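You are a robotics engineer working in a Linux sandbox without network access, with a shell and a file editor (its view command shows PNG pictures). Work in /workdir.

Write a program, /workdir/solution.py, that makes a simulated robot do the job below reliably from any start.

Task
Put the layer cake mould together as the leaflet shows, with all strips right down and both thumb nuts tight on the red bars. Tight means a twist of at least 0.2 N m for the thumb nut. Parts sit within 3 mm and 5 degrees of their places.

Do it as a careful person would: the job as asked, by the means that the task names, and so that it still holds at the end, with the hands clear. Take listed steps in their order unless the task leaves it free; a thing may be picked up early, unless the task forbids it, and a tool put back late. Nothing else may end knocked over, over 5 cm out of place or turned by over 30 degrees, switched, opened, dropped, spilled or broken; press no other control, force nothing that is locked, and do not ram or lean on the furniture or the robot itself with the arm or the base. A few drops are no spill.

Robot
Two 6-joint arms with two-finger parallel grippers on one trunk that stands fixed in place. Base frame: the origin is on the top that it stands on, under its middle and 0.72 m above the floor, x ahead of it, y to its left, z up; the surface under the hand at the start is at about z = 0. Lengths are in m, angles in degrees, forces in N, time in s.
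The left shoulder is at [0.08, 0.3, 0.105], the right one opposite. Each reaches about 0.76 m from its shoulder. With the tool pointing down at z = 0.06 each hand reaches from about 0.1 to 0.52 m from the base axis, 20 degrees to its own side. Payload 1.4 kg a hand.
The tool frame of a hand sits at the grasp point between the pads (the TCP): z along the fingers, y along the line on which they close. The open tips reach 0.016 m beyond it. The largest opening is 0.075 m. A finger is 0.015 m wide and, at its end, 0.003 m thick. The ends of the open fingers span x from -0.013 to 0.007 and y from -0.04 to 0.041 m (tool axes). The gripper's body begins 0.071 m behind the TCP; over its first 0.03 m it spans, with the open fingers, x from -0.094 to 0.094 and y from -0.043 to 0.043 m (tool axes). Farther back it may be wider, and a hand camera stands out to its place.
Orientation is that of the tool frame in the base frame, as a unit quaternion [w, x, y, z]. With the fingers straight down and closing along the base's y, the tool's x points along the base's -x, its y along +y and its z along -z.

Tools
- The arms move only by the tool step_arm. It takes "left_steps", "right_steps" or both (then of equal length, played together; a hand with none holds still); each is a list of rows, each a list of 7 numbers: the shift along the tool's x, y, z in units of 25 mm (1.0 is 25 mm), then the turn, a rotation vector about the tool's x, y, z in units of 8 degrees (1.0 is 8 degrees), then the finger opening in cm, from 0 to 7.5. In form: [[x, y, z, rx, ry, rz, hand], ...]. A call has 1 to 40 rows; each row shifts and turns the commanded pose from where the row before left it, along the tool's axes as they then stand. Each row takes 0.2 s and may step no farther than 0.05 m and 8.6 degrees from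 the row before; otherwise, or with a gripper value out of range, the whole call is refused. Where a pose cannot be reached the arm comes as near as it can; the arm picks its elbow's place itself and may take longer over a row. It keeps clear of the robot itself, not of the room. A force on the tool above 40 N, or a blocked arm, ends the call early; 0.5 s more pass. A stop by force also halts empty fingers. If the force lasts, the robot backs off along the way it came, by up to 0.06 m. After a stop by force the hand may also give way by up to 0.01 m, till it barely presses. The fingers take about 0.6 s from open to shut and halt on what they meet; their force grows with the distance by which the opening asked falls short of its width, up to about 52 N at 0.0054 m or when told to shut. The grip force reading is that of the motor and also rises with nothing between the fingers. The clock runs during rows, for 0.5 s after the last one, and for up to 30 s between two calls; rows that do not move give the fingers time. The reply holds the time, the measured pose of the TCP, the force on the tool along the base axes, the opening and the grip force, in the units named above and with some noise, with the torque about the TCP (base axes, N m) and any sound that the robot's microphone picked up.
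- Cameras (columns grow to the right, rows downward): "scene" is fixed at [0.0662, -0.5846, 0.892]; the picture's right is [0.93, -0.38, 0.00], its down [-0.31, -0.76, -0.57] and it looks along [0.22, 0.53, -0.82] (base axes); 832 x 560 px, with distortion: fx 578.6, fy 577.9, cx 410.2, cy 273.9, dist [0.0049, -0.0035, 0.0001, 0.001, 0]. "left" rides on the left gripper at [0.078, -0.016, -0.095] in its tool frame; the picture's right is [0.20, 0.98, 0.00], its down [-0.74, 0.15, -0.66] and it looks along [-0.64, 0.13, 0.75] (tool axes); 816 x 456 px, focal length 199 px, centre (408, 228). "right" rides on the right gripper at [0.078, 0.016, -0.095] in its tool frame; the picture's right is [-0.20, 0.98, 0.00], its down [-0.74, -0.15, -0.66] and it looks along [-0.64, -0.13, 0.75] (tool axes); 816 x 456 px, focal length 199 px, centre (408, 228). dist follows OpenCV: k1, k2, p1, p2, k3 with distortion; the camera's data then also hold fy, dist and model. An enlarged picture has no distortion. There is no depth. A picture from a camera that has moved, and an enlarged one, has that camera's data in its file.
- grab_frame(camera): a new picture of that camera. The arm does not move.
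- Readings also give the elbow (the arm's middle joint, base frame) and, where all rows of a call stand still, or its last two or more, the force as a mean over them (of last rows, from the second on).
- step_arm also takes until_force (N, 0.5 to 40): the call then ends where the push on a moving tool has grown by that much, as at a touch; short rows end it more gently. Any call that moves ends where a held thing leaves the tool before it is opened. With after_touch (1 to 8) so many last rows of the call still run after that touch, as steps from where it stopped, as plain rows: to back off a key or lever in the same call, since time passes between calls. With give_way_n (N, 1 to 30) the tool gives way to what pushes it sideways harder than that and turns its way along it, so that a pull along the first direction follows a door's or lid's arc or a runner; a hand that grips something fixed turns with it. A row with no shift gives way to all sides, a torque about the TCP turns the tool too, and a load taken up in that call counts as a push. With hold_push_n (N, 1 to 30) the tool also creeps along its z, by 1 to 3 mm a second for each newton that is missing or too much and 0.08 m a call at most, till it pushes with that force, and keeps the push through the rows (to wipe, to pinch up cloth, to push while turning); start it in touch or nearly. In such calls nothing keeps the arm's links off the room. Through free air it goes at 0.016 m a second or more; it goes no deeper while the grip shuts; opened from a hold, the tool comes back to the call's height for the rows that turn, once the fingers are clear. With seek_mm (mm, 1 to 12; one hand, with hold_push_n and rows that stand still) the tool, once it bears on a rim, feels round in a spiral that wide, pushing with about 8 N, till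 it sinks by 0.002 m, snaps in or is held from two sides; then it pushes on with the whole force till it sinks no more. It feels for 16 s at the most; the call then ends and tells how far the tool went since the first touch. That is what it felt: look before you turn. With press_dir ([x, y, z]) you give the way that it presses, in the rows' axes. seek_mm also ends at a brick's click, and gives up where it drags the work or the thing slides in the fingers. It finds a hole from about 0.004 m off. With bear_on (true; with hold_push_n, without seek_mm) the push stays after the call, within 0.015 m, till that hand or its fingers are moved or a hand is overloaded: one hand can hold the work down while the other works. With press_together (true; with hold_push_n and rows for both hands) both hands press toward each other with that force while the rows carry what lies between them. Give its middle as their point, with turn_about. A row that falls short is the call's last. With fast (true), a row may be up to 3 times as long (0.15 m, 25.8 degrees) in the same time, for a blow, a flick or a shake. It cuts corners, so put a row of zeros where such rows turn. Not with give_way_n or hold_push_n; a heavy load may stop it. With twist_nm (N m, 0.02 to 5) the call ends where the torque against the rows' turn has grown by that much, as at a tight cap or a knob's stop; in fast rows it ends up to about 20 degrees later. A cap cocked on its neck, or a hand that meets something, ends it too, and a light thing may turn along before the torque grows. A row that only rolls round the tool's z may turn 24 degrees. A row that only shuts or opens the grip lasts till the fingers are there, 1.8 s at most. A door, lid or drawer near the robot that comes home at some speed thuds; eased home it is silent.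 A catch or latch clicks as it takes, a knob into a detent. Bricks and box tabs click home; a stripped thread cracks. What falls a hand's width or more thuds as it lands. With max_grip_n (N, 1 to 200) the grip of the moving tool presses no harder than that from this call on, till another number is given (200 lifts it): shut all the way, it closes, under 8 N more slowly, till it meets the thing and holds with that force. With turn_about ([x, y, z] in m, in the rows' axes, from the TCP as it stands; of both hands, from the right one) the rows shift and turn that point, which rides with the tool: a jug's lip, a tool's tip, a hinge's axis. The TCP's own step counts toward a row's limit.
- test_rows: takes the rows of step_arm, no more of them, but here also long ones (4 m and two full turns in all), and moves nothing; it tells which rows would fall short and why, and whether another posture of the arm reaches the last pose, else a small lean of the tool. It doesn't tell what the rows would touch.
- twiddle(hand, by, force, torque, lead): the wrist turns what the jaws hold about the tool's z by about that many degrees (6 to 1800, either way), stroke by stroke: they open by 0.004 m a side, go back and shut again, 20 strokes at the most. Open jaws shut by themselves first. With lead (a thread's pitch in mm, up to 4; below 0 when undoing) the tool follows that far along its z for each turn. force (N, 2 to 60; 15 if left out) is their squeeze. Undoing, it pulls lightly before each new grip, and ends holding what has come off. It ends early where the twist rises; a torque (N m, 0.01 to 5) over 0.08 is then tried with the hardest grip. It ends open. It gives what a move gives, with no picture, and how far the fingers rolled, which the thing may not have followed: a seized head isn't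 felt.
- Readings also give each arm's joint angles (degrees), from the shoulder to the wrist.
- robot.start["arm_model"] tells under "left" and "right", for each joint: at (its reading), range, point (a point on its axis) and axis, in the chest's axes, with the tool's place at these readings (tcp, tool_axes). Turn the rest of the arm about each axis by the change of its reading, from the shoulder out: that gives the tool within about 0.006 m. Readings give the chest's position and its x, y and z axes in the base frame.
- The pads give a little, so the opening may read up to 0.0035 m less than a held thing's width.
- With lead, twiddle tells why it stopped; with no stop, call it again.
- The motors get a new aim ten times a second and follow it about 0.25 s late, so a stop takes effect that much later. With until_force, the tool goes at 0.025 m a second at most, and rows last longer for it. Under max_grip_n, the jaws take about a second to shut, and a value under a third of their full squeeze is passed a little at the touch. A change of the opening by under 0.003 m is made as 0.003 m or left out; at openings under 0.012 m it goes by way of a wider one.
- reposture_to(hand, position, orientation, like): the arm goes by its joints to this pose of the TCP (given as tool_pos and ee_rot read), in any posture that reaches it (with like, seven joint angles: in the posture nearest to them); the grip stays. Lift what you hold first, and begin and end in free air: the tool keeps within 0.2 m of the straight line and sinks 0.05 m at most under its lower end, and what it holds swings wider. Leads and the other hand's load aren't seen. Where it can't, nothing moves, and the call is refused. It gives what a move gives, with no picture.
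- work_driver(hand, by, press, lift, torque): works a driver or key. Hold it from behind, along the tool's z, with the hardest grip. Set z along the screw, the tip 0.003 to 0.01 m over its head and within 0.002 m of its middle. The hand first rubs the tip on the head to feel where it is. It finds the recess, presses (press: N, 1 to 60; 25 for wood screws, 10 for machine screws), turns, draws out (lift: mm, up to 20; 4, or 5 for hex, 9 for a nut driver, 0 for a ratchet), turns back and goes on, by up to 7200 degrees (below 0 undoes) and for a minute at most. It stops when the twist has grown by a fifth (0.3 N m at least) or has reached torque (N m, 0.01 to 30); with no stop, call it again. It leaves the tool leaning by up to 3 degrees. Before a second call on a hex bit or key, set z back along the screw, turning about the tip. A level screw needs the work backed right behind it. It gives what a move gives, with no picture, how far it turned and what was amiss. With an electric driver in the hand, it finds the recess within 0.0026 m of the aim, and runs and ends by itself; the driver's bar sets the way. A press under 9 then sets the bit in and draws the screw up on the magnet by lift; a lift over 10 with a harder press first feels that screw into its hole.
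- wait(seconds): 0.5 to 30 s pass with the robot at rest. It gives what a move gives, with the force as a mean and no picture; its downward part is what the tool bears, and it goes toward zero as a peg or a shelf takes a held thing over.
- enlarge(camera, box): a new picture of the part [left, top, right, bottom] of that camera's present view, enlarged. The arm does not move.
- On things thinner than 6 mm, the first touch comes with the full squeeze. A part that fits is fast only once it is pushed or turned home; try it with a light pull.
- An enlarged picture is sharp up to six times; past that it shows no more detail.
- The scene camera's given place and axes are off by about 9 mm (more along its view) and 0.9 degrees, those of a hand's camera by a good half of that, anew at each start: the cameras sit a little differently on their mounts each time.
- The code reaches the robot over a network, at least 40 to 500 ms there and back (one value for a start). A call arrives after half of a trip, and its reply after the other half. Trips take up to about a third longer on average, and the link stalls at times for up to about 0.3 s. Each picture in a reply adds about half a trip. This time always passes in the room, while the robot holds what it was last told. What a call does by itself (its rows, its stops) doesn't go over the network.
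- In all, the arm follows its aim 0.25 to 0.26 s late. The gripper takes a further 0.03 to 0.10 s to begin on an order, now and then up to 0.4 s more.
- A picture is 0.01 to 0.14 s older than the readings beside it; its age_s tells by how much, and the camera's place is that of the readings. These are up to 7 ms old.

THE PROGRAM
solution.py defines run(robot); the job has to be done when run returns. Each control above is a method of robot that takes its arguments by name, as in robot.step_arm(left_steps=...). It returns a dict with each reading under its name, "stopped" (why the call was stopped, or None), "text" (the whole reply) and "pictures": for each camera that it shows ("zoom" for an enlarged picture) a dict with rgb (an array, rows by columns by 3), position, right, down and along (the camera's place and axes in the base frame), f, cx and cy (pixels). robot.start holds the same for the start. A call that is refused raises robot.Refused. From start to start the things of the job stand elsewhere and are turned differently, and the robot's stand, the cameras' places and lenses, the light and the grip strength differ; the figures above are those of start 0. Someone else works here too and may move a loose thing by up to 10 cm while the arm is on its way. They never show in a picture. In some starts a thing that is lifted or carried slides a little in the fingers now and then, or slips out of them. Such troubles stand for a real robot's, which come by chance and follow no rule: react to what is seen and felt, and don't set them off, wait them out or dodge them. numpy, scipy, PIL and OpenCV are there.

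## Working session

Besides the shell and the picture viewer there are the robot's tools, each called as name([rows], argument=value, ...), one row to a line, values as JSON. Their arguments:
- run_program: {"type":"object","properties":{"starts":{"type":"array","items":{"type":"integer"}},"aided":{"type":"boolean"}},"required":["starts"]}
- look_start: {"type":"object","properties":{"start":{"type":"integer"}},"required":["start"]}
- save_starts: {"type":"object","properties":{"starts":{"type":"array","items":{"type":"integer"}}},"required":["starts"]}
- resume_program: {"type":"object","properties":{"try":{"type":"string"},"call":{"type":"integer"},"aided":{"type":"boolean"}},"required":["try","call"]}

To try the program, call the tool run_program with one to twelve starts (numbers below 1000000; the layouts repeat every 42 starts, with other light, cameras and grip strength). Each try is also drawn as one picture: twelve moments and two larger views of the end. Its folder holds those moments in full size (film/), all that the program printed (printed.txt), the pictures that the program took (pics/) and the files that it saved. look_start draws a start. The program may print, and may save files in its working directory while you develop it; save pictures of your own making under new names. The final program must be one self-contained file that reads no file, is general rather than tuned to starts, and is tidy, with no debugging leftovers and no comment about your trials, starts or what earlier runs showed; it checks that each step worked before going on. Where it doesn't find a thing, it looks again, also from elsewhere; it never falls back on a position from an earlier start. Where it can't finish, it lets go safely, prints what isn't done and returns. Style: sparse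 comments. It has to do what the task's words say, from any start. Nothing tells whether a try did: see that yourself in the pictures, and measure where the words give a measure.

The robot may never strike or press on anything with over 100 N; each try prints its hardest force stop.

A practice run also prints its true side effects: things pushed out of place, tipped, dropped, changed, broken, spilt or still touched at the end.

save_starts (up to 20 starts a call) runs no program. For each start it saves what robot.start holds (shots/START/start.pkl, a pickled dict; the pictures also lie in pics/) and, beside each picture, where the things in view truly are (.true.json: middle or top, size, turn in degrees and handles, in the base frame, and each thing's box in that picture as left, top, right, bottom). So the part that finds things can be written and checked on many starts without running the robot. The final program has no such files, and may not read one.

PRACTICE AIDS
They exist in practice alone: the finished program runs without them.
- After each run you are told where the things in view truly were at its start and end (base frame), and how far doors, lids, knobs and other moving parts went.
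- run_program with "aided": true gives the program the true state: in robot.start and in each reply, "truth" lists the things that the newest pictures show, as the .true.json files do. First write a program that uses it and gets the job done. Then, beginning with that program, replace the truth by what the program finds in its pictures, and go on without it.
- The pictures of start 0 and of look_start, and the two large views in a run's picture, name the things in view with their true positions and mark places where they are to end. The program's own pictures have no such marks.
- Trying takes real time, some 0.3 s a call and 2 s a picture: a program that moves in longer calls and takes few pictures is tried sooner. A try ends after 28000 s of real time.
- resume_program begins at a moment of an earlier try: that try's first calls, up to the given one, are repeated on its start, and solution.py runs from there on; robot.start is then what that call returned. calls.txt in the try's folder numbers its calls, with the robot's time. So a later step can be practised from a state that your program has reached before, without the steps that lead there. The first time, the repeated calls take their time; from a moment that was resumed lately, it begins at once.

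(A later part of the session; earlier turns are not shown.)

```bash
cd /workdir; cat dev/sum.sh; dev/sum.sh 038; wc -l dev/parts/*.py; cat solution.py; cat dev/harness.py
```

```text
#!/bin/sh
# usage: sum.sh NNN  -> unusual events of each run
for d in /workdir/runs/$1_start*; do echo "== $d $(tail -1 $d/printed.txt)"; grep -E "PRINT|TEXT|LATE|WATCHER|TRUTH|UNKNOWN|EXC|REFUSED|Error|Trouble" $d/log.txt | grep -v "torque grew" | cut -c1-${2:-170} | head -${3:-14}; done
== /workdir/runs/038_start34 calls 295 pics 87 clock 447.2 real 523 cpu 86
[  85  123.7] PRINT Once more: injected slip
[ 231  344.0] PRINT Once more: injected slip
[ 248  370.4] PRINT Once more: the right arm was held up
[ 255  380.6] PRINT Once more: the right arm was held up
[ 262  390.6] PRINT Once more: the right arm was held up
[ 269  400.6] PRINT Once more: the right arm was held up
[ 281  423.1] PRINT Once more: the fingers missed the cross strip
[ 292  442.2] PRINT Giving up: the fingers missed the cross strip
[ 295  447.2] PRINT Not done: 3 of the 3 cross strips.
[ 295  447.2] PRINT Not done: 2 of the 2 clamp bars.
[ 295  447.2] PRINT Not done: 2 of the 2 thumb nuts.
== /workdir/runs/038_start37 calls 136 pics 35 clock 196.3 real 255 cpu 46
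[  84  110.2] PRINT Once more: injected slip
[ 119  164.9] PRINT Once more: the left arm has no free way
[ 121  167.6] PRINT Once more: the left arm has no free way
[ 123  170.2] PRINT Once more: the left arm has no free way
[ 125  172.8] PRINT Once more: the left arm has no free way
[ 127  175.4] PRINT Once more: the left arm has no free way
[ 129  178.0] PRINT Giving up: the left arm has no free way
[ 130  188.0] TEXT step_arm stopped in row 40 (right hand): the force on the tool changed by as much as was asked; the commanded pose now lies on the row's line, as far a
[ 136  196.3] PRINT Not done: 3 of the 4 long strips.
[ 136  196.3] PRINT Not done: 3 of the 3 cross strips.
[ 136  196.3] PRINT Not done: 2 of the 2 clamp bars.
[ 136  196.3] PRINT Not done: 2 of the 2 thumb nuts.
== /workdir/runs/038_start38 calls 328 pics 93 clock 587.5 real 671 cpu 93
[  50   83.8] REFUSED reposture_to it found no way there; nothing moved
[  89  164.3] PRINT Once more: injected slip
[ 137  246.6] PRINT Once more: the long strip has slid in the fingers
[ 243  424.8] PRINT Once more: injected slip
[ 265  465.5] PRINT Once more: the fingers missed the cross strip
[ 277  489.1] PRINT Once more: the fingers missed the cross strip
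[ 289  511.6] PRINT Once more: the fingers missed the cross strip
[ 301  535.3] PRINT Once more: the fingers missed the cross strip
[ 307  543.5] TRUTH moved cross strip holder [ 206. -210.   11.] -83.0 0 was [ 209. -209.   11.]
[ 313  558.5] PRINT Once more: the fingers missed the cross strip
[ 325  582.3] PRINT Giving up: the fingers missed the cross strip
[ 328  587.5] PRINT Not done: 3 of the 3 cross strips.
[ 328  587.5] PRINT Not done: 2 of the 2 clamp bars.
[ 328  587.5] PRINT Not done: 2 of the 2 thumb nuts.
== /workdir/runs/038_start39 calls 217 pics 54 clock 296.2 real 336 cpu 62
[  50   66.9] TEXT step_arm stopped in row 5 (left hand): the held thing left the tool; the commanded pose is now the measured one []
[  50   66.9] PRINT Once more: stopped in row 5 (left hand): the held thing left the tool; the commanded pose is now the measured one
[  67   89.5] PRINT Once more: the left arm was held up
[  74   98.7] PRINT Once more: the left arm was held up
[  88  122.9] PRINT Once more: the fingers missed the long strip
[  94  129.6] TRUTH moved long strip holder [262. 345.  11.] -89.0 0 was [257. 345.  11.]
[  94  129.6] PRINT Once more: the long strip is not where it was
[ 118  167.5] PRINT Once more: injected slip
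[ 142  199.8] PRINT Once more: the fingers missed the long strip
[ 150  208.5] PRINT Once more: the long strip is not where it was
[ 168  232.9] PRINT Once more: the long strip is not where it was
[ 189  261.2] PRINT Once more: the fingers missed the long strip
[ 202  277.9] PRINT Once more: the fingers missed the long strip
[ 214  291.7] PRINT Giving up: the fingers missed the long strip
== /workdir/runs/038_start40 calls 566 pics 164 clock 840.4 real 1045 cpu 192
[  85  121.1] PRINT Once more: injected slip
[ 243  367.1] PRINT Once more: injected slip
[ 263  395.9] PRINT Once more: the fingers don't get to the cross strip
[ 305  458.9] PRINT Once more: the base plate is not where it was
[ 330  496.1] REFUSED reposture_to it found no way there; nothing moved
[ 371  552.6] PRINT Once more: the base plate is not to be found
[ 393  581.9] REFUSED reposture_to it found no way there; nothing moved
[ 434  641.1] PRINT Once more: the base plate is not to be found
[ 456  675.2] REFUSED reposture_to it found no way there; nothing moved
[ 497  731.8] PRINT Once more: the base plate is not to be found
[ 519  762.8] REFUSED reposture_to it found no way there; nothing moved
[ 560  819.3] PRINT Giving up: the base plate is not to be found
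[ 566  840.4] PRINT Not done: 3 of the 3 cross strips.
[ 566  840.4] PRINT Not done: 2 of the 2 clamp bars.
== /workdir/runs/038_start41 calls 182 pics 54 clock 234.0 real 293 cpu 52
[  86  113.1] PRINT Once more: injected slip
[ 165  213.0] PRINT Once more: no hand can bring a long strip to its place
[ 167  216.0] PRINT Once more: no hand can bring a long strip to its place
[ 169  218.2] PRINT Once more: no hand can bring a long strip to its place
[ 171  220.5] PRINT Once more: no hand can bring a long strip to its place
[ 173  222.7] PRINT Once more: no hand can bring a long strip to its place
[ 175  225.1] PRINT Once more: no hand can bring a long strip to its place
[ 177  227.3] PRINT Giving up: no hand can bring a long strip to its place
[ 182  234.0] PRINT Not done: 1 of the 4 long strips.
[ 182  234.0] PRINT Not done: 3 of the 3 cross strips.
[ 182  234.0] PRINT Not done: 2 of the 2 clamp bars.
[ 182  234.0] PRINT Not done: 2 of the 2 thumb nuts.
   88 dev/parts/a_geometry.py
  192 dev/parts/b_shapes.py
   95 dev/parts/c_belief.py
  239 dev/parts/d_vision.py
  277 dev/parts/e_arm.py
  221 dev/parts/f_bench.py
  262 dev/parts/g_plan.py
  464 dev/parts/h_job.py
 1838 total
import sys; sys.path.insert(0,'/workdir/dev')
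import harness as H
import core
from core import *
def body(robot):
    H.inject({LONG:2,CROSS:1},7)
    np_=Job.next_part
    def next_part(job,parts,places):
        if parts[0].shape is BAR: raise SystemError('stop here')
        return np_(job,parts,places)
    Job.next_part=next_part
    core.run(robot)
def run(robot): H.start(robot,body)
"""development wrapper: logs, overlays, snapshots"""
import sys,time,pickle,os,traceback,glob,builtins
sys.path.insert(0,'/workdir/dev')
import numpy as np,cv2,core
from core import *
np.set_printoptions(precision=2,suppress=True,linewidth=200)
NAMES={'base plate':'mould base plate','long strip':'long mould strip','cross strip':'cross mould strip'}
U=np.repeat([1,DEG],3)
class Tap:
    def __init__(s,robot):
        s.r=robot;s.start=robot.start;s.Refused=robot.Refused;s.n=0;s.truth=robot.start.get('truth');s.clock=0;s.pics=0;s.last=None;s.seen={}
        s.watch(s.truth)
    def watch(s,truth):
        for t in truth or ():
            if 'mould strip' in t['name']: continue
            c=np.array(t['centre'])*1e3;old=s.seen.setdefault(t['name'],[])
            if not any(norm(c-o)<3 for o in old):
                if c[2]<15 or t['name'] not in('thumb nut','clamp bar'):
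                    if len(old)>=(2 if t['name'] in('thumb nut','clamp bar') else 1): log('TRUTH moved',t['name'],c,t['yaw'],t['tilt'],'was',old[-1] if len(old)==1 else old)
                    old.append(c)
    def __getattr__(s,name):
        f=getattr(s.r,name)
        def call(**k):
            try: r=f(**k)
            except s.Refused as e: log('REFUSED',name,e);raise
            s.n+=1;s.clock=r.get('clock',s.clock);s.last=r
            if r.get('pictures'): s.pics+=1
            if r.get('truth') and r.get('pictures'): s.truth=r['truth'];s.watch(s.truth)
            extra=[l for l in r['text'].split('\n') if l.strip() and not l.startswith(('clock','left_','right_','chest','left joints allow','right joints allow','stopped'))]
            if name not in('grab_frame','enlarge') and (extra or r['stopped']): log('TEXT',name,r['stopped'],extra)
            return r
        return call
tap=None;out=None;job=None
def log(*a): print(f'[{tap.n:4d} {tap.clock:6.1f}]',*a,file=out,flush=True)
def overlay(view,outlines,tag):
    im=cv2.resize(view.image.astype(np.uint8)[:,:,::-1],None,fx=1.5,fy=1.5,interpolation=cv2.INTER_CUBIC)
    for o in outlines:
        if not o.body.known() or o.view is not view: continue
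        uv=view.pixels(mapped(o.body.seen_from(view.camera),o.points))
        for p,k in zip(uv,o.weights): cv2.circle(im,tuple(np.clip(np.rint(((p+.5)*1.5-.5)*4),-1e5,1e5).astype(int).tolist()),3,(0,255,255) if k>.4 else (255,0,255),-1,cv2.LINE_AA,2)
    cs,_=cv2.findContours(view.hidden,cv2.RETR_LIST,cv2.CHAIN_APPROX_SIMPLE);cv2.drawContours(im,[(c*1.5).astype(np.int32) for c in cs],-1,(255,128,0),1)
    cv2.imwrite(f'o{tap.n:04d}_{tag}.jpg',im,[1,80])
def truth_of(body):
    if not tap.truth: return None
    c=mapped(body.world(),np.array([[0,0,body.shape.boxes[:,1,2].max()/2]]))[0]
    ts=[t for t in tap.truth if t['name']==NAMES.get(body.shape.name,body.shape.name)]
    return min(ts,key=lambda t:norm(np.array(t['centre'])*1e3-c)) if ts else None
def patch():
    fe=core.fit_edges
    def fit_edges(view,bodies,solids,blur):
        r=fe(view,bodies,solids,blur);fit_edges.last=(view,r,blur);fit_edges.n+=1;return r
    fit_edges.n=0
    core.fit_edges=fit_edges
    cf=Bench.confirm
    def confirm(self,view,body,*a,**k):
        W=body.value;b=self.blur(view,body);ok=cf(self,view,body,*a,**k);_,r,blur=fit_edges.last
        log('  confirm' if ok else '  CONFIRM-NOT',view.camera.name,body.shape.name,'blur %.1f'%b,'sup %.2f chi %.0f'%(r.support(body,self.parts_on(body)),r.surprise),'moved',untwist(inv(W)@body.value)/U,' '.join('%s%.2f/%d'%(o.body.shape.name[0],r.support(o.body),len(o.points)) for o in r.outlines))
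        if not ok or not isinstance(body.parent,Frame): overlay(view,r.outlines,body.shape.name.replace(' ','')[:9])
        return ok
    Bench.confirm=confirm
    def wrap(cls,name,after=None,before=None):
        f=getattr(cls,name)
        def g(self,*a,**k):
            if before: before(self,*a,**k)
            r=f(self,*a,**k)
            if after: after(self,r,*a,**k)
            return r
        setattr(cls,name,g)
    wrap(Bench,'fit_fingers',lambda j,ok,h:log('fingers',h.side,ok,untwist(h.camera.value@inv(h.camera.nominal))/U))
    tr=Bench.track
    def track(self,views,part,*a):
        W=part.value;n0=fit_edges.n;ok=tr(self,views,part,*a);wide=fit_edges.n-n0>1
        sv=self.belief.save();r=fe(views,[part],self.bodies(),0.8)
        log(('  TRACK-WIDE' if wide else '  track')+('' if ok else ' NOT'),part.shape.name,'moved',untwist(inv(W)@part.value)/U,' '.join('%.2f/%d'%(Fit([o],0).support(part),len(o.points)) for o in r.outlines))
        for i,v in enumerate(views): overlay(v,r.outlines,'track%d'%i)
        self.belief.restore(sv);return ok
    Bench.track=track
    wrap(Hand,'swing',lambda h,r,q:log('  swing',h.side,q/DEG,'miss',(q-h.arm.q)/DEG,'sag',h.sag/DEG))
    wrap(Hand,'follow',lambda h,r,p,*a,**k:log('  follow',h.side,'miss',(p[-1]-h.arm.q)/DEG,untwist(inv(h.poses(p[-1]))@h.tool.world())/U,'F',h.force,'gap %.1f'%h.gap))
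    wrap(Hand,'settle',lambda h,r,g,*a,**k:log('  settle',h.side,h.miss(h.straight(g)[-1])/U))
    wrap(Hand,'grip',lambda h,r,o,*a,**k:log('  grip',h.side,o,'gap %.1f'%h.gap,tap.last.get(h.side+'_grip_force')))
    wrap(Job,'plan',lambda j,r,p,*a,**k:log('plan',sname(p.shape),'%.2f'%r.cost,*((r.hand.side,'lean %.0f'%(np.arcsin(min(1,np.hypot(*r.grip[:2,2])))/DEG),r.grip[:3,3]) if r.hand else ()),'to',*((r.place.base and r.place.base.shape.name,r.place.value[:3,3]) if r.place else ())))
    wrap(Job,'meeting',lambda j,r,*a:log('plan meeting',r[0]/DEG,r[1][:3,3]))
    def located(j,r,views,part):
        if not part.known(): return log('located NOT',part.shape.name)
        t=truth_of(part);W=part.world()@part.shape.side
        log('located',sname(part.shape),part.parent and part.parent.shape.name,mapped(W,np.array([[0,0,part.shape.proper.height/2]]))[0],'tilt %.0f'%(np.arccos(np.clip(W[2,2],-1,1))/DEG),'truth',t and (t['centre'],t['tilt']))
        sv=j.belief.save();f=fe(views,[part],j.bodies(),.8);overlay(views[0],f.outlines,'located');j.belief.restore(sv)
    wrap(Job,'locate',located)
    wrap(Job,'stroke',lambda j,r,*a:log('plan stroke',r[0].side,len(r[1]),'lean %.0f'%(np.arcsin(np.hypot(*r[1][0,:2,2]))/DEG)))
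    wrap(Job,'survey',lambda j,r:report(j))
    for n in('install','screw','recover','hand_over'): wrap(Job,n,None,lambda j,*a,n=n:snapshot(j,n,a))
    vw=Bench.view
    def view(self,camera,box=None,picture=None):
        r=vw(self,camera,box,picture)
        for h in self.hands:
            if h.camera is camera and picture is None:
                p=next(iter(tap.last['pictures'].values()))
                e=untwist(inv(h.arm.as_read(h.arm.q)[0])@camera_pose(p)@inv(camera.nominal))/U
                if box is None and norm(e[3:])>.5: log('LATE',e)
        return r
    Bench.view=view
    def note(self,tag,hand,part,place=None):
        if tag=='guess': return
        t=truth_of(part) if tag!='lowered' else None
        log(tag,part.shape.name,'off',self.offset(part,place)/U,'F',hand.force,'gap %.1f'%hand.gap,*(('truth',t['centre'],t['yaw'],t['tilt'],t['foot_top_z']) if t else ()))
    Job.note=note
    wrap(Job,'watch',lambda j,r,*a:j.watcher or log('NO WATCHER'))
    def pr(*a): log('PRINT',*a)
    core.print=pr
def sname(o): return next(k for k,v in vars(core).items() if v is o)
class SP(pickle.Pickler):
    def persistent_id(s,o):
        if isinstance(o,Tap): return 'tap'
        if isinstance(o,Shape) and o.name!='finger': return sname(o)
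class SU(pickle.Unpickler):
    def persistent_load(s,n):
        return tap if n=='tap' else getattr(core,n,None) or next(v for v in vars(core).values() if isinstance(v,Shape) and v.name==n and v.proper is v)
def snapshot(job,tag='',args=()):
    job.snap=args
    with open(f'state{tap.n:04d}.pkl','wb') as f: SP(f).dump(job)
    log('SNAPSHOT',tag)
def load(path): return SU(open(path,'rb')).load()
def report(job):
    for b in job.loose:
        if b.known():
            W=b.world();t=truth_of(b);log('at',b.shape.name,W[:3,3],'yaw %.1f'%(np.arctan2(W[1,0],W[0,0])/DEG),'truth',t and (t['centre'],t['yaw']))
        else: log('UNKNOWN',b.shape.name)
    for h in job.hands: log(h.side,'offsets',h.arm.value/DEG,'base',untwist(inv(h.arm.stand)@h.arm.parent.value)/U,'mount',untwist(h.camera.value@inv(h.camera.nominal))/U)
def start(robot,body,n=0):
    global tap,out
    out=open('log.txt','w');tap=type('T',(),dict(n=0,clock=0));tap=Tap(robot);tap.n=n;patch();t0=time.time()
    try: body(tap)
    except Exception: log('EXCEPTION',traceback.format_exc());print(traceback.format_exc().split('\n')[-2][:100])
    print('calls',tap.n,'pics',tap.pics,'clock',tap.clock,'real %.0f cpu %.0f'%(time.time()-t0,time.process_time()))

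def inject(drops,side=5.0):
    """drops: {shape: pick number}; emulates a slip on the way up"""
    import re
    rng=np.random.default_rng(int(re.findall(r'start(\d+)',os.getcwd())[0]))
    pk=Job.pick;count={}
    def pick(job,hand,part,grip):
        pk(job,hand,part,grip)
        count[part.shape]=count.get(part.shape,0)+1
        if drops.get(part.shape)==count[part.shape]:
            hand.follow(job.column(hand,hand.arm.q,rng.uniform(120,150)),25)
            hand.follow(hand.straight(hand.tool.world()@upright(rng.normal()*2,rng.choice((-1,1))*side)),10)
            hand.grip(hand.gap+9);hand.grip(0)
            raise Trouble('injected slip')
    Job.pick=pick
```

```bash
cd /workdir; cat dev/parts/h_job.py
```

```text
# The job

SLIDE = spread(0.7, 0.05, 0.7, 0.15, 0.7, 0.05)   # of a part in the fingers
CREEP = spread(0.4, 0.4, 0, 0, 0, 0.15)           # of a thing on the table
SLIP = spread(5, 0.1, 5, 0.3, 9, 0.1)             # the same, when it slides in earnest
SWIVEL = spread(0, 0, 0, 0, 0, 1.5)               # of a bar on its stud
ACROSS = spread(3, 3, 3, 1, 1, 1)                 # of a part in one hand as the other sees it
PITCH, TWIST = 1.25, 0.38                         # the studs' thread; N m to tighten to


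class Job(Planner):
    def __init__(self, robot):
        super().__init__(robot)
        self.done = {}

    def look(self, camera, box=None):
        return self.hide_fingers(self.view(camera, box))

    def travel(self, hand, goal):
        """Takes the hand over everything to above the goal posture."""
        up, across = self.route(hand, goal)
        if abs(up[-1] - up[0]).max() > DEG:
            hand.follow(up, 25 if up[0, 2] > 55 * DEG else 8)
        for q in across:
            hand.swing(q)
        hand.follow(across[-1:])

    def descend(self, hand, goal):
        """Comes down from above to the goal pose."""
        q, miss = hand.angles(goal, hand.arm.q, slack=2 * DEG)
        if miss > 2:
            raise Trouble(f"the {hand.side} arm can't reach")
        if norm(hand.miss(self.column(hand, q, hand.tool.world()[2, 3])[-1])[:3]) > 20:
            self.travel(hand, q)
        hand.follow(self.column(hand, q, hand.tool.world()[2, 3])[::-1], 10)

    def park(self, hand):
        if abs(hand.arm.q - PARKED).max() > 5 * DEG:
            self.travel(hand, PARKED)

    def use(self, hand):
        self.active, self.watcher = hand, None
        self.park(self.other(hand))

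    def tour(self, hand, points, count):
        """Views of these points from as many different postures."""
        used = []
        for _ in range(count):
            self.use(hand)
            seen, eyes = self.sight(hand, points, PARKED)
            worth = seen - norm(eyes - points.mean(0), axis=1) / 1500
            for posture in used:
                worth -= 0.4 * np.exp(-(norm(LOOKOUTS - posture, axis=1) / (50 * DEG)) ** 2)
            used.append(self.lookout(hand, worth, PARKED))
            self.travel(hand, used[-1])
            if not hand.calibrated and hand.gap > 70:
                hand.calibrated = self.fit_fingers(hand)
            yield self.look(hand.camera)

    def watch(self, hand, goal, base):
        """Sends the other hand to look on from the side, for one camera tells depth badly."""
        other, tool = self.other(hand), hand.poses(goal)
        part = mapped(tool @ hand.held.value, hand.held.shape.points[::10])
        seen, eyes = self.sight(other, part, goal)
        ground = self.sight(other, mapped(base.world(), base.shape.patches[0][0][::3]), goal)[0]
        rays = part.mean(0) - eyes
        distances = norm(rays, axis=1)
        worth = seen * (1 + 0.7 * abs(rays @ tool[:3, 1]) / distances) + ground - distances / 700
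        with suppress(Trouble):
            self.travel(other, self.lookout(other, worth, goal))
            self.watcher = other if self.confirm(self.look(other.camera), base) else None

    def look_down(self):
        for hand in self.hands:
            self.park(hand)
        self.overview = self.look(self.scene)
        self.scan(self.overview)

    def survey(self):
        self.look_down()
        for hand in self.hands:
            hand.calibrated = self.fit_fingers(hand)
            place = self.plate.world() if self.plate.known() else self.plate.last
            for view in self.tour(hand, mapped(place, PLATE.patches[0][0]), 4):
                self.scan(view)

    def find(self, body):
        """Looks for a thing from above, then with the hands where it was, then all over the table."""
        if not body.known():
            self.look_down()
        areas = [body.last[:3, 3] * (1, 1, 0) + circle(100, 0, 12),
                 *(circle(150, 0, 12) + (400, y, 0) for y in (300, -300, 0))]
        for points in areas:
            for hand in sorted(self.hands, key=lambda hand: norm(hand.arm.stand[:3, 3] - points.mean(0))):
                for view in self.tour(hand, points, 0 if body.known() else 2):
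                    self.scan(view)
                    if body.handled and body.value is None:
                        self.spot(view, body)
        if not body.known():
            raise Trouble(f"the {body.shape.name} is not to be found")

    def spot(self, view, part):
        """Finds a lost part in a view, and then once more in an enlargement, which tells its sides apart."""
        self.locate([view, self.overview], part)
        if part.known():
            box = view.camera.box_around(mapped(part.world(), 1.3 * part.shape.points))
            part.forget()
            self.locate([self.look(view.camera, box), self.overview], part)

    def check(self, hand, base):
        """Looks at the base, which must be where it is thought to be, and at what is held."""
        views, fit, part = [self.look(hand.camera)], None, hand.held
        if part and not hand.holds(KINDS[part.shape].width):
            raise Trouble(f"the {part.shape.name} has slipped out")
        if base:
            base.loosen(CREEP)
            fit = self.confirm(views[0], base)
            if not fit:
                base.loosen(ON_TABLE * (0.5, 0.5, 0, 0, 0, 0.5))
                hand.arm.loosen(np.full(12, 0.3 * DEG))
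                fit = self.confirm(views[0], base)
            if not fit:
                base.forget()
                if not base.handled:
                    self.search(views[0], base)
                raise Trouble(f"the {base.shape.name} is not where it was")
        if self.watcher:
            points = np.vstack([mapped(body.world(), body.shape.points) for body in (base, part) if body])
            view = self.look(self.watcher.camera, self.watcher.camera.box_around(points))
            views += [view] if self.confirm(view, base) else []
        if part and not self.track(views, part, SLIDE, SLIP):
            raise Trouble(f"the {part.shape.name} can't be made out in the fingers")
        return fit, views

    def pinch(self, hand, part, origin, grip):
        """Shuts the fingers on a part, with the tool at the pose grip from origin."""
        kind, base = KINDS[part.shape], part.parent or part
        above = raised(grip, part.shape.height - kind.z + 8)[0]
        self.use(hand)
        self.travel(hand, hand.angles(origin.world() @ above)[0])
        hand.opening = kind.opening
        self.check(hand, base)
        self.descend(hand, origin.world() @ above)
        fit, _ = self.check(hand, base)
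        part.handled = True
        if fit.support(part) < 0.3:
            part.forget()
            raise Trouble(f"the {part.shape.name} is not where it was")
        hand.settle(origin.world() @ above, 3)
        hand.clasp(origin.world() @ raised(grip, -kind.press)[0], kind.width, part.shape.name)

    def take(self, hand, part, grip):
        """Notes that the fingers hold a part, which they have drawn true to their pads."""
        part.attach(hand.tool)
        hand.held = part
        part.loosen(spread(0.5, 1, 0.5, 2, 0.5, 1.5))
        rows = [1, 3, 5]
        self.belief.measure((adjoint(part.value) @ part.jacobian_from(hand.tool))[rows],
                            -untwist(part.value @ grip)[rows], (0.2, 0.7 * DEG, 0.3 * DEG))

    def pick(self, hand, part, grip):
        self.pinch(hand, part, part, grip)
        self.take(hand, part, grip)
        hand.rise(KINDS[part.shape].rise)

    def hand_over(self, giver, place):
        """Passes a part in the air to the other hand, which takes it the right way up."""
        part, taker = giver.held, self.other(giver)
        proper, side = part.shape.proper, part.shape.side
        self.use(giver)
        self.check(giver, None)
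        posture, grip = self.meeting(giver, place)
        self.travel(giver, posture)
        taker.opening = KINDS[proper].opening + WIDER
        self.travel(taker, taker.angles(part.world() @ grip @ BACK[2])[0])
        try:
            for back in BACK[:0:-1]:
                taker.settle(part.world() @ grip @ back, 3)
                if not giver.holds(KINDS[part.shape].width):
                    raise Trouble(f"the {proper.name} has slipped out")
                if not self.track([self.look(taker.camera)], part, ACROSS, 2 * ACROSS):
                    raise Trouble(f"the {proper.name} can't be made out in the other hand")
            taker.settle(part.world() @ grip @ BACK[1], 2)
            taker.clasp(part.world() @ grip, KINDS[proper].width, proper.name)
        except Trouble:
            part.loosen(3 * ACROSS)
            taker.withdraw(45)
            raise
        giver.grip(KINDS[part.shape].opening + WIDER)
        giver.held, part.shape = None, proper
        part.reset(part.value @ side, ACROSS / 2)
        self.take(taker, part, inv(side) @ grip)
        giver.withdraw(50)

    def aim(self, hand, place, height):
        """The tool's pose that holds its part so high over the place."""
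        return raised(place.world(), height)[0] @ inv(hand.held.value)

    def offset(self, part, place):
        """How the part lies against the place, in the place's axes, whichever way round it is."""
        offsets = untwist(inv(place.world()) @ part.world() @ KINDS[part.shape].turns)
        return offsets[abs(offsets[:, 5]).argmin()]

    def seated(self, part, place):
        """A groove is too shallow to tell by height alone, so a long strip must lie true in it."""
        x, y, z, roll, pitch, yaw = self.offset(part, place)
        if part.shape is LONG and place.base is self.plate and (abs(x) > 2 or abs(y) + 100 * abs(yaw) > 1.5):
            return False
        level = part.shape is NUT or np.hypot(roll, pitch) < 5 * DEG
        return level and np.hypot(x, y) < 6 and z < rest(part, place) + 3

    def line_up(self, hand, place, hover):
        for _ in range(2):
            hand.settle(self.aim(hand, place, hover), 1)
            self.check(hand, place.base)
            if norm(self.offset(hand.held, place)[:2]) < 1.5:
                break

    def lower(self, hand, place):
        """Lowers the part by stages until it sinks no more or is pushed aside, and pushes it home."""
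        height, floor = self.offset(hand.held, place)[2], rest(hand.held, place)
        for _ in range(8):
            down = height < floor + 3
            goal = height - 8 if down else max(height - 14, floor - 2)
            hand.follow(hand.straight(self.aim(hand, place, goal)), 2.5, free=False)
            before, (x, y, height) = height, self.offset(hand.held, place)[:3]
            self.note("lowered", hand, hand.held, place)
            if height > before - (3 if down else 1.5) or np.hypot(x, y) > 3:
                break

    def put(self, hand, place):
        part, grip = hand.held, hand.held.value
        kind = KINDS[part.shape]
        hover = kind.hover if place.base else kind.rise
        self.use(hand)
        goal = hand.angles(self.aim(hand, place, hover))[0]
        self.travel(hand, goal)
        if place.base:
            self.watch(hand, goal, place.base)
        self.check(hand, place.base)
        shift = np.zeros(2)
        for attempt in range(6):
            slide = untwist(inv(grip) @ part.value)
            if norm(slide[:3]) > 4 or norm(slide[3:]) > 5 * DEG:
                raise Trouble(f"the {part.shape.name} has slid in the fingers")
            trial = Place(place.base, place.value @ upright(*shift))
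            if attempt == 0:
                self.descend(hand, self.aim(hand, place, hover))
            if place.base:
                self.line_up(hand, trial, hover)
            self.lower(hand, trial)
            self.check(hand, place.base)
            self.note("seen", hand, part, place)
            if not place.base or self.seated(part, place):
                return self.release(hand, place)
            miss = self.offset(part, place)[:2]
            shift = np.clip(shift - 0.5 * miss + 0.8 * (attempt > 0) * circle(1, 0, 3)[attempt % 3, :2], -1.8, 1.8)
            hand.follow(hand.straight(self.aim(hand, place, hover + 1)), 6)
        raise Trouble(f"the {part.shape.name} does not go in")

    def release(self, hand, place):
        part = hand.held
        kind = KINDS[part.shape]
        hand.relax()
        hand.grip(kind.opening)
        part.attach(place.base)
        hand.held = None
        part.loosen(SETTLING)
        resting = self.offset(part, place) - (0, 0, rest(part, place), 0, 0, 0)
        axes = (inv(part.world()) @ place.world())[:3, :3]
        self.belief.measure(np.kron(np.eye(2), axes.T) @ part.jacobian_from(place.base), -resting,
                            kind.play if place.base else ON_TABLE)
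        hand.rise(part.shape.height - kind.z + 8)
        if not place.base:
            self.check(hand, part)
        elif not self.track(self.check(hand, place.base)[1], part, 0 * SETTLING, 3 * SETTLING, 0.4):
            part.forget()
            raise Trouble(f"the {part.shape.name} did not stay")
        self.note("released", hand, part, place)

    def note(self, *arguments):
        pass

    def install(self, part, place):
        """Moves a part until it sits in its place. False if it has come to lie where no hand gets at it."""
        for _ in range(6):
            for body in (self.plate, part.parent if isinstance(part.parent, Body) else part, part):
                self.find(body)
            if part.parent is self.plate and self.seated(part, place):
                return True
            move = self.plan(part, place)
            if move.cost == np.inf:
                if any(hand.held for hand in self.hands):
                    raise Trouble(f"the {part.shape.name} can't be set down as it is held")
                return False
            if not move.hand.held:
                self.pick(move.hand, part, move.grip)
            if move.place:
                self.put(move.hand, move.place)
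            else:
                self.hand_over(move.hand, place)
        raise Trouble(f"the {part.shape.name} does not stay in its place")

    def recover(self):
        """Takes stock after a step that went wrong."""
        if self.active:
            self.setbacks.append(self.active.tool.world())
        for hand in self.hands:
            hand.relax()
            if hand.held and not hand.holds(KINDS[hand.held.shape].width):
                hand.held.forget()
                hand.held = None
            if not hand.held and hand.opening == 0:
                hand.grip(hand.gap + 15)

    def persist(self, step, *arguments):
        """Tries a step again and again."""
        for _ in range(6):
            try:
                return step(*arguments)
            except (Trouble, self.robot.Refused) as trouble:
                print("Once more:", trouble)
                self.recover()
        return step(*arguments)

    def askew(self, bar):
        return abs(self.offset(bar, self.done[bar])[5]) > 3 * DEG

    def straighten(self, bar):
        """Turns a bar back by shutting the fingers on it as it ought to lie."""
        kind, place = KINDS[BAR], self.done[bar]
        grips = np.concatenate(kind.turns[:, None] @ grip_pose(kind.z, *grid((-45, 45), range(-30, 31, 10)).T))
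        move = cheapest(Move(cost, hand, grip) for hand in self.hands for grip, cost in
                        zip(grips, self.rate(hand, place.world() @ grips, 20, kind.opening, [bar, self.plate])))
        if move.cost == np.inf:
            raise Trouble("no hand can straighten the clamp bar")
        self.pinch(move.hand, bar, place, move.grip)
        move.hand.grip(kind.opening)
        move.hand.rise(17)
        if not self.track(self.check(move.hand, self.plate)[1], bar, SWIVEL * 3, SWIVEL * 3):
            raise Trouble("the clamp bar can't be made out")

    def screw(self, nut, place):
        """Turns a nut down stroke by stroke until the twist twice stops the hand."""
        self.find(self.plate)
        bar = self.occupant(BAR, place)
        if self.askew(bar):
            self.straighten(bar)
        hand, grips = self.stroke(nut, place)
        feed = np.linspace(0, PITCH * (len(grips) - 1) / 36, len(grips))

        def path(lift=0):
            height = np.clip(self.offset(nut, place)[2], 0, 8)
            return hand.angles(upright(z=np.maximum(height - feed, 0) + lift) @ place.world() @ grips)[0]

        self.use(hand)
        hand.opening = KINDS[NUT].opening
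        self.travel(hand, path()[len(grips) // 2])
        self.check(hand, self.plate)
        self.descend(hand, hand.poses(path(5)[len(grips) // 2]))
        stops = 0
        for _ in range(int(10 / feed[-1]) + 4):
            back = path(5)
            hand.follow([*back[norm(back - hand.arm.q, axis=1).argmin()::-1], path()[0]], turn=15)
            nut.loosen(spread(0.1, 0.1, 1, 0.2, 0.2, 0))
            bar.loosen(SWIVEL)
            self.check(hand, self.plate)
            self.note("stroke", hand, nut, place)
            self.note("bar", hand, bar, self.done[bar])
            if self.askew(bar) and self.offset(nut, place)[2] > 1:
                raise Trouble("the clamp bar has turned")
            forth = path()
            hand.settle(hand.poses(forth[0]), 2.5)
            hand.grip(0)
            gripped = hand.holds(KINDS[NUT].width)
            stopped = gripped and hand.follow(forth, turn=3 if stops else 7.5, free=False, twist_nm=TWIST)
            if stopped:
                hand.relax()
            hand.grip(KINDS[NUT].opening)
            stops = stops + 1 if stopped and "torque" in stopped else 0
            if stops > 1 and self.offset(nut, place)[2] < 1.5:
                return hand.rise(12)
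        raise Trouble("a thumb nut does not get tight")

    def next_part(self, parts, places):
        """The part and the place to do next: the hardest that can be done, while there is most room."""
        for body in (self.plate, *(part.parent or part for part in parts)):
            self.find(body)
        costs = np.array([[self.transfer(part, part.world(), place).cost for place in places] for part in parts])
        rows, columns = linear_sum_assignment(np.minimum(costs, 20))
        for row, column in sorted(zip(rows, columns), key=lambda pair: -costs[pair]):
            if self.plan(parts[row], places[column]).cost < np.inf:
                return parts[row], places[column]
        raise Trouble(f"no hand can bring a {parts[0].shape.name} to its place")

    def assemble(self):
        self.persist(self.survey)
        for shape, group in ((LONG, self.longs), (CROSS, self.crosses), (BAR, self.bars), (NUT, self.nuts)):
            parts, places = list(group), self.places[shape]
            for _ in range(3 * len(group)):
                part, place = self.persist(self.next_part, parts, places)
                if self.persist(self.install, part, place):
                    if shape is NUT:
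                        self.persist(self.screw, part, place)
                    self.done[part] = place
                    parts.remove(part)
                    places = [other for other in places if other is not place]
                if not parts:
                    break
            else:
                raise Trouble(f"a {shape.name} can't be got at")
        self.persist(self.inspect)

    def inspect(self):
        """Looks the mould over from several sides; only parts that sit true stay counted as done."""
        self.find(self.plate)
        for part in self.done:
            part.loosen(SETTLING + SWIVEL * (part.shape is BAR))
        points = mapped(self.plate.world(), border(100, 80, 50))
        fits = [self.confirm(view, self.plate) for hand in self.hands for view in self.tour(hand, points, 2)]
        if not any(fits):
            self.plate.forget()
            raise Trouble("the mould can't be made out")
        for part, place in list(self.done.items()):
            offset, support = self.offset(part, place), max(fit.support(part) for fit in fits if fit)
            self.note("inspected %.2f" % support, self.active, part, place)
            if support < 0.4 or norm(offset[:3]) > 3 or norm(offset[3:5 if part.shape is NUT else 6]) > 5 * DEG:
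                del self.done[part]

    def let_go(self, hand):
        """Sets down what the hand holds: in a free place, on the table or else right where it is."""
        part = hand.held
        for places in (self.vacancies(part), self.clearings(part)):
            with suppress(Trouble, self.robot.Refused):
                move = cheapest(self.transfer(part, None, place) for place in places)
                if hand.held and move.cost < np.inf:
                    self.put(hand, move.place)
        if hand.held:
            with suppress(Trouble, self.robot.Refused):
                hand.follow(hand.straight(raised(hand.tool.world(), -part.world()[2, 3])[0]), 5, free=False, until_force=12)
            hand.grip(KINDS[part.shape].opening)
            hand.held = None

    def finish(self):
        """Gets the hands clear and tells what is not done."""
        for hand in sorted(self.hands, key=lambda hand: hand is not self.active):
            with suppress(Trouble, self.robot.Refused):
                if hand.held:
                    self.let_go(hand)
                self.park(hand)
        for parts in (self.longs, self.crosses, self.bars, self.nuts):
            missing = len(set(parts) - set(self.done))
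            if missing:
                print(f"Not done: {missing} of the {len(parts)} {parts[0].shape.name}s.")


def run(robot):
    job = Job(robot)
    try:
        job.assemble()
    except (Trouble, robot.Refused) as trouble:
        print("Giving up:", trouble)
    finally:
        job.finish()
```

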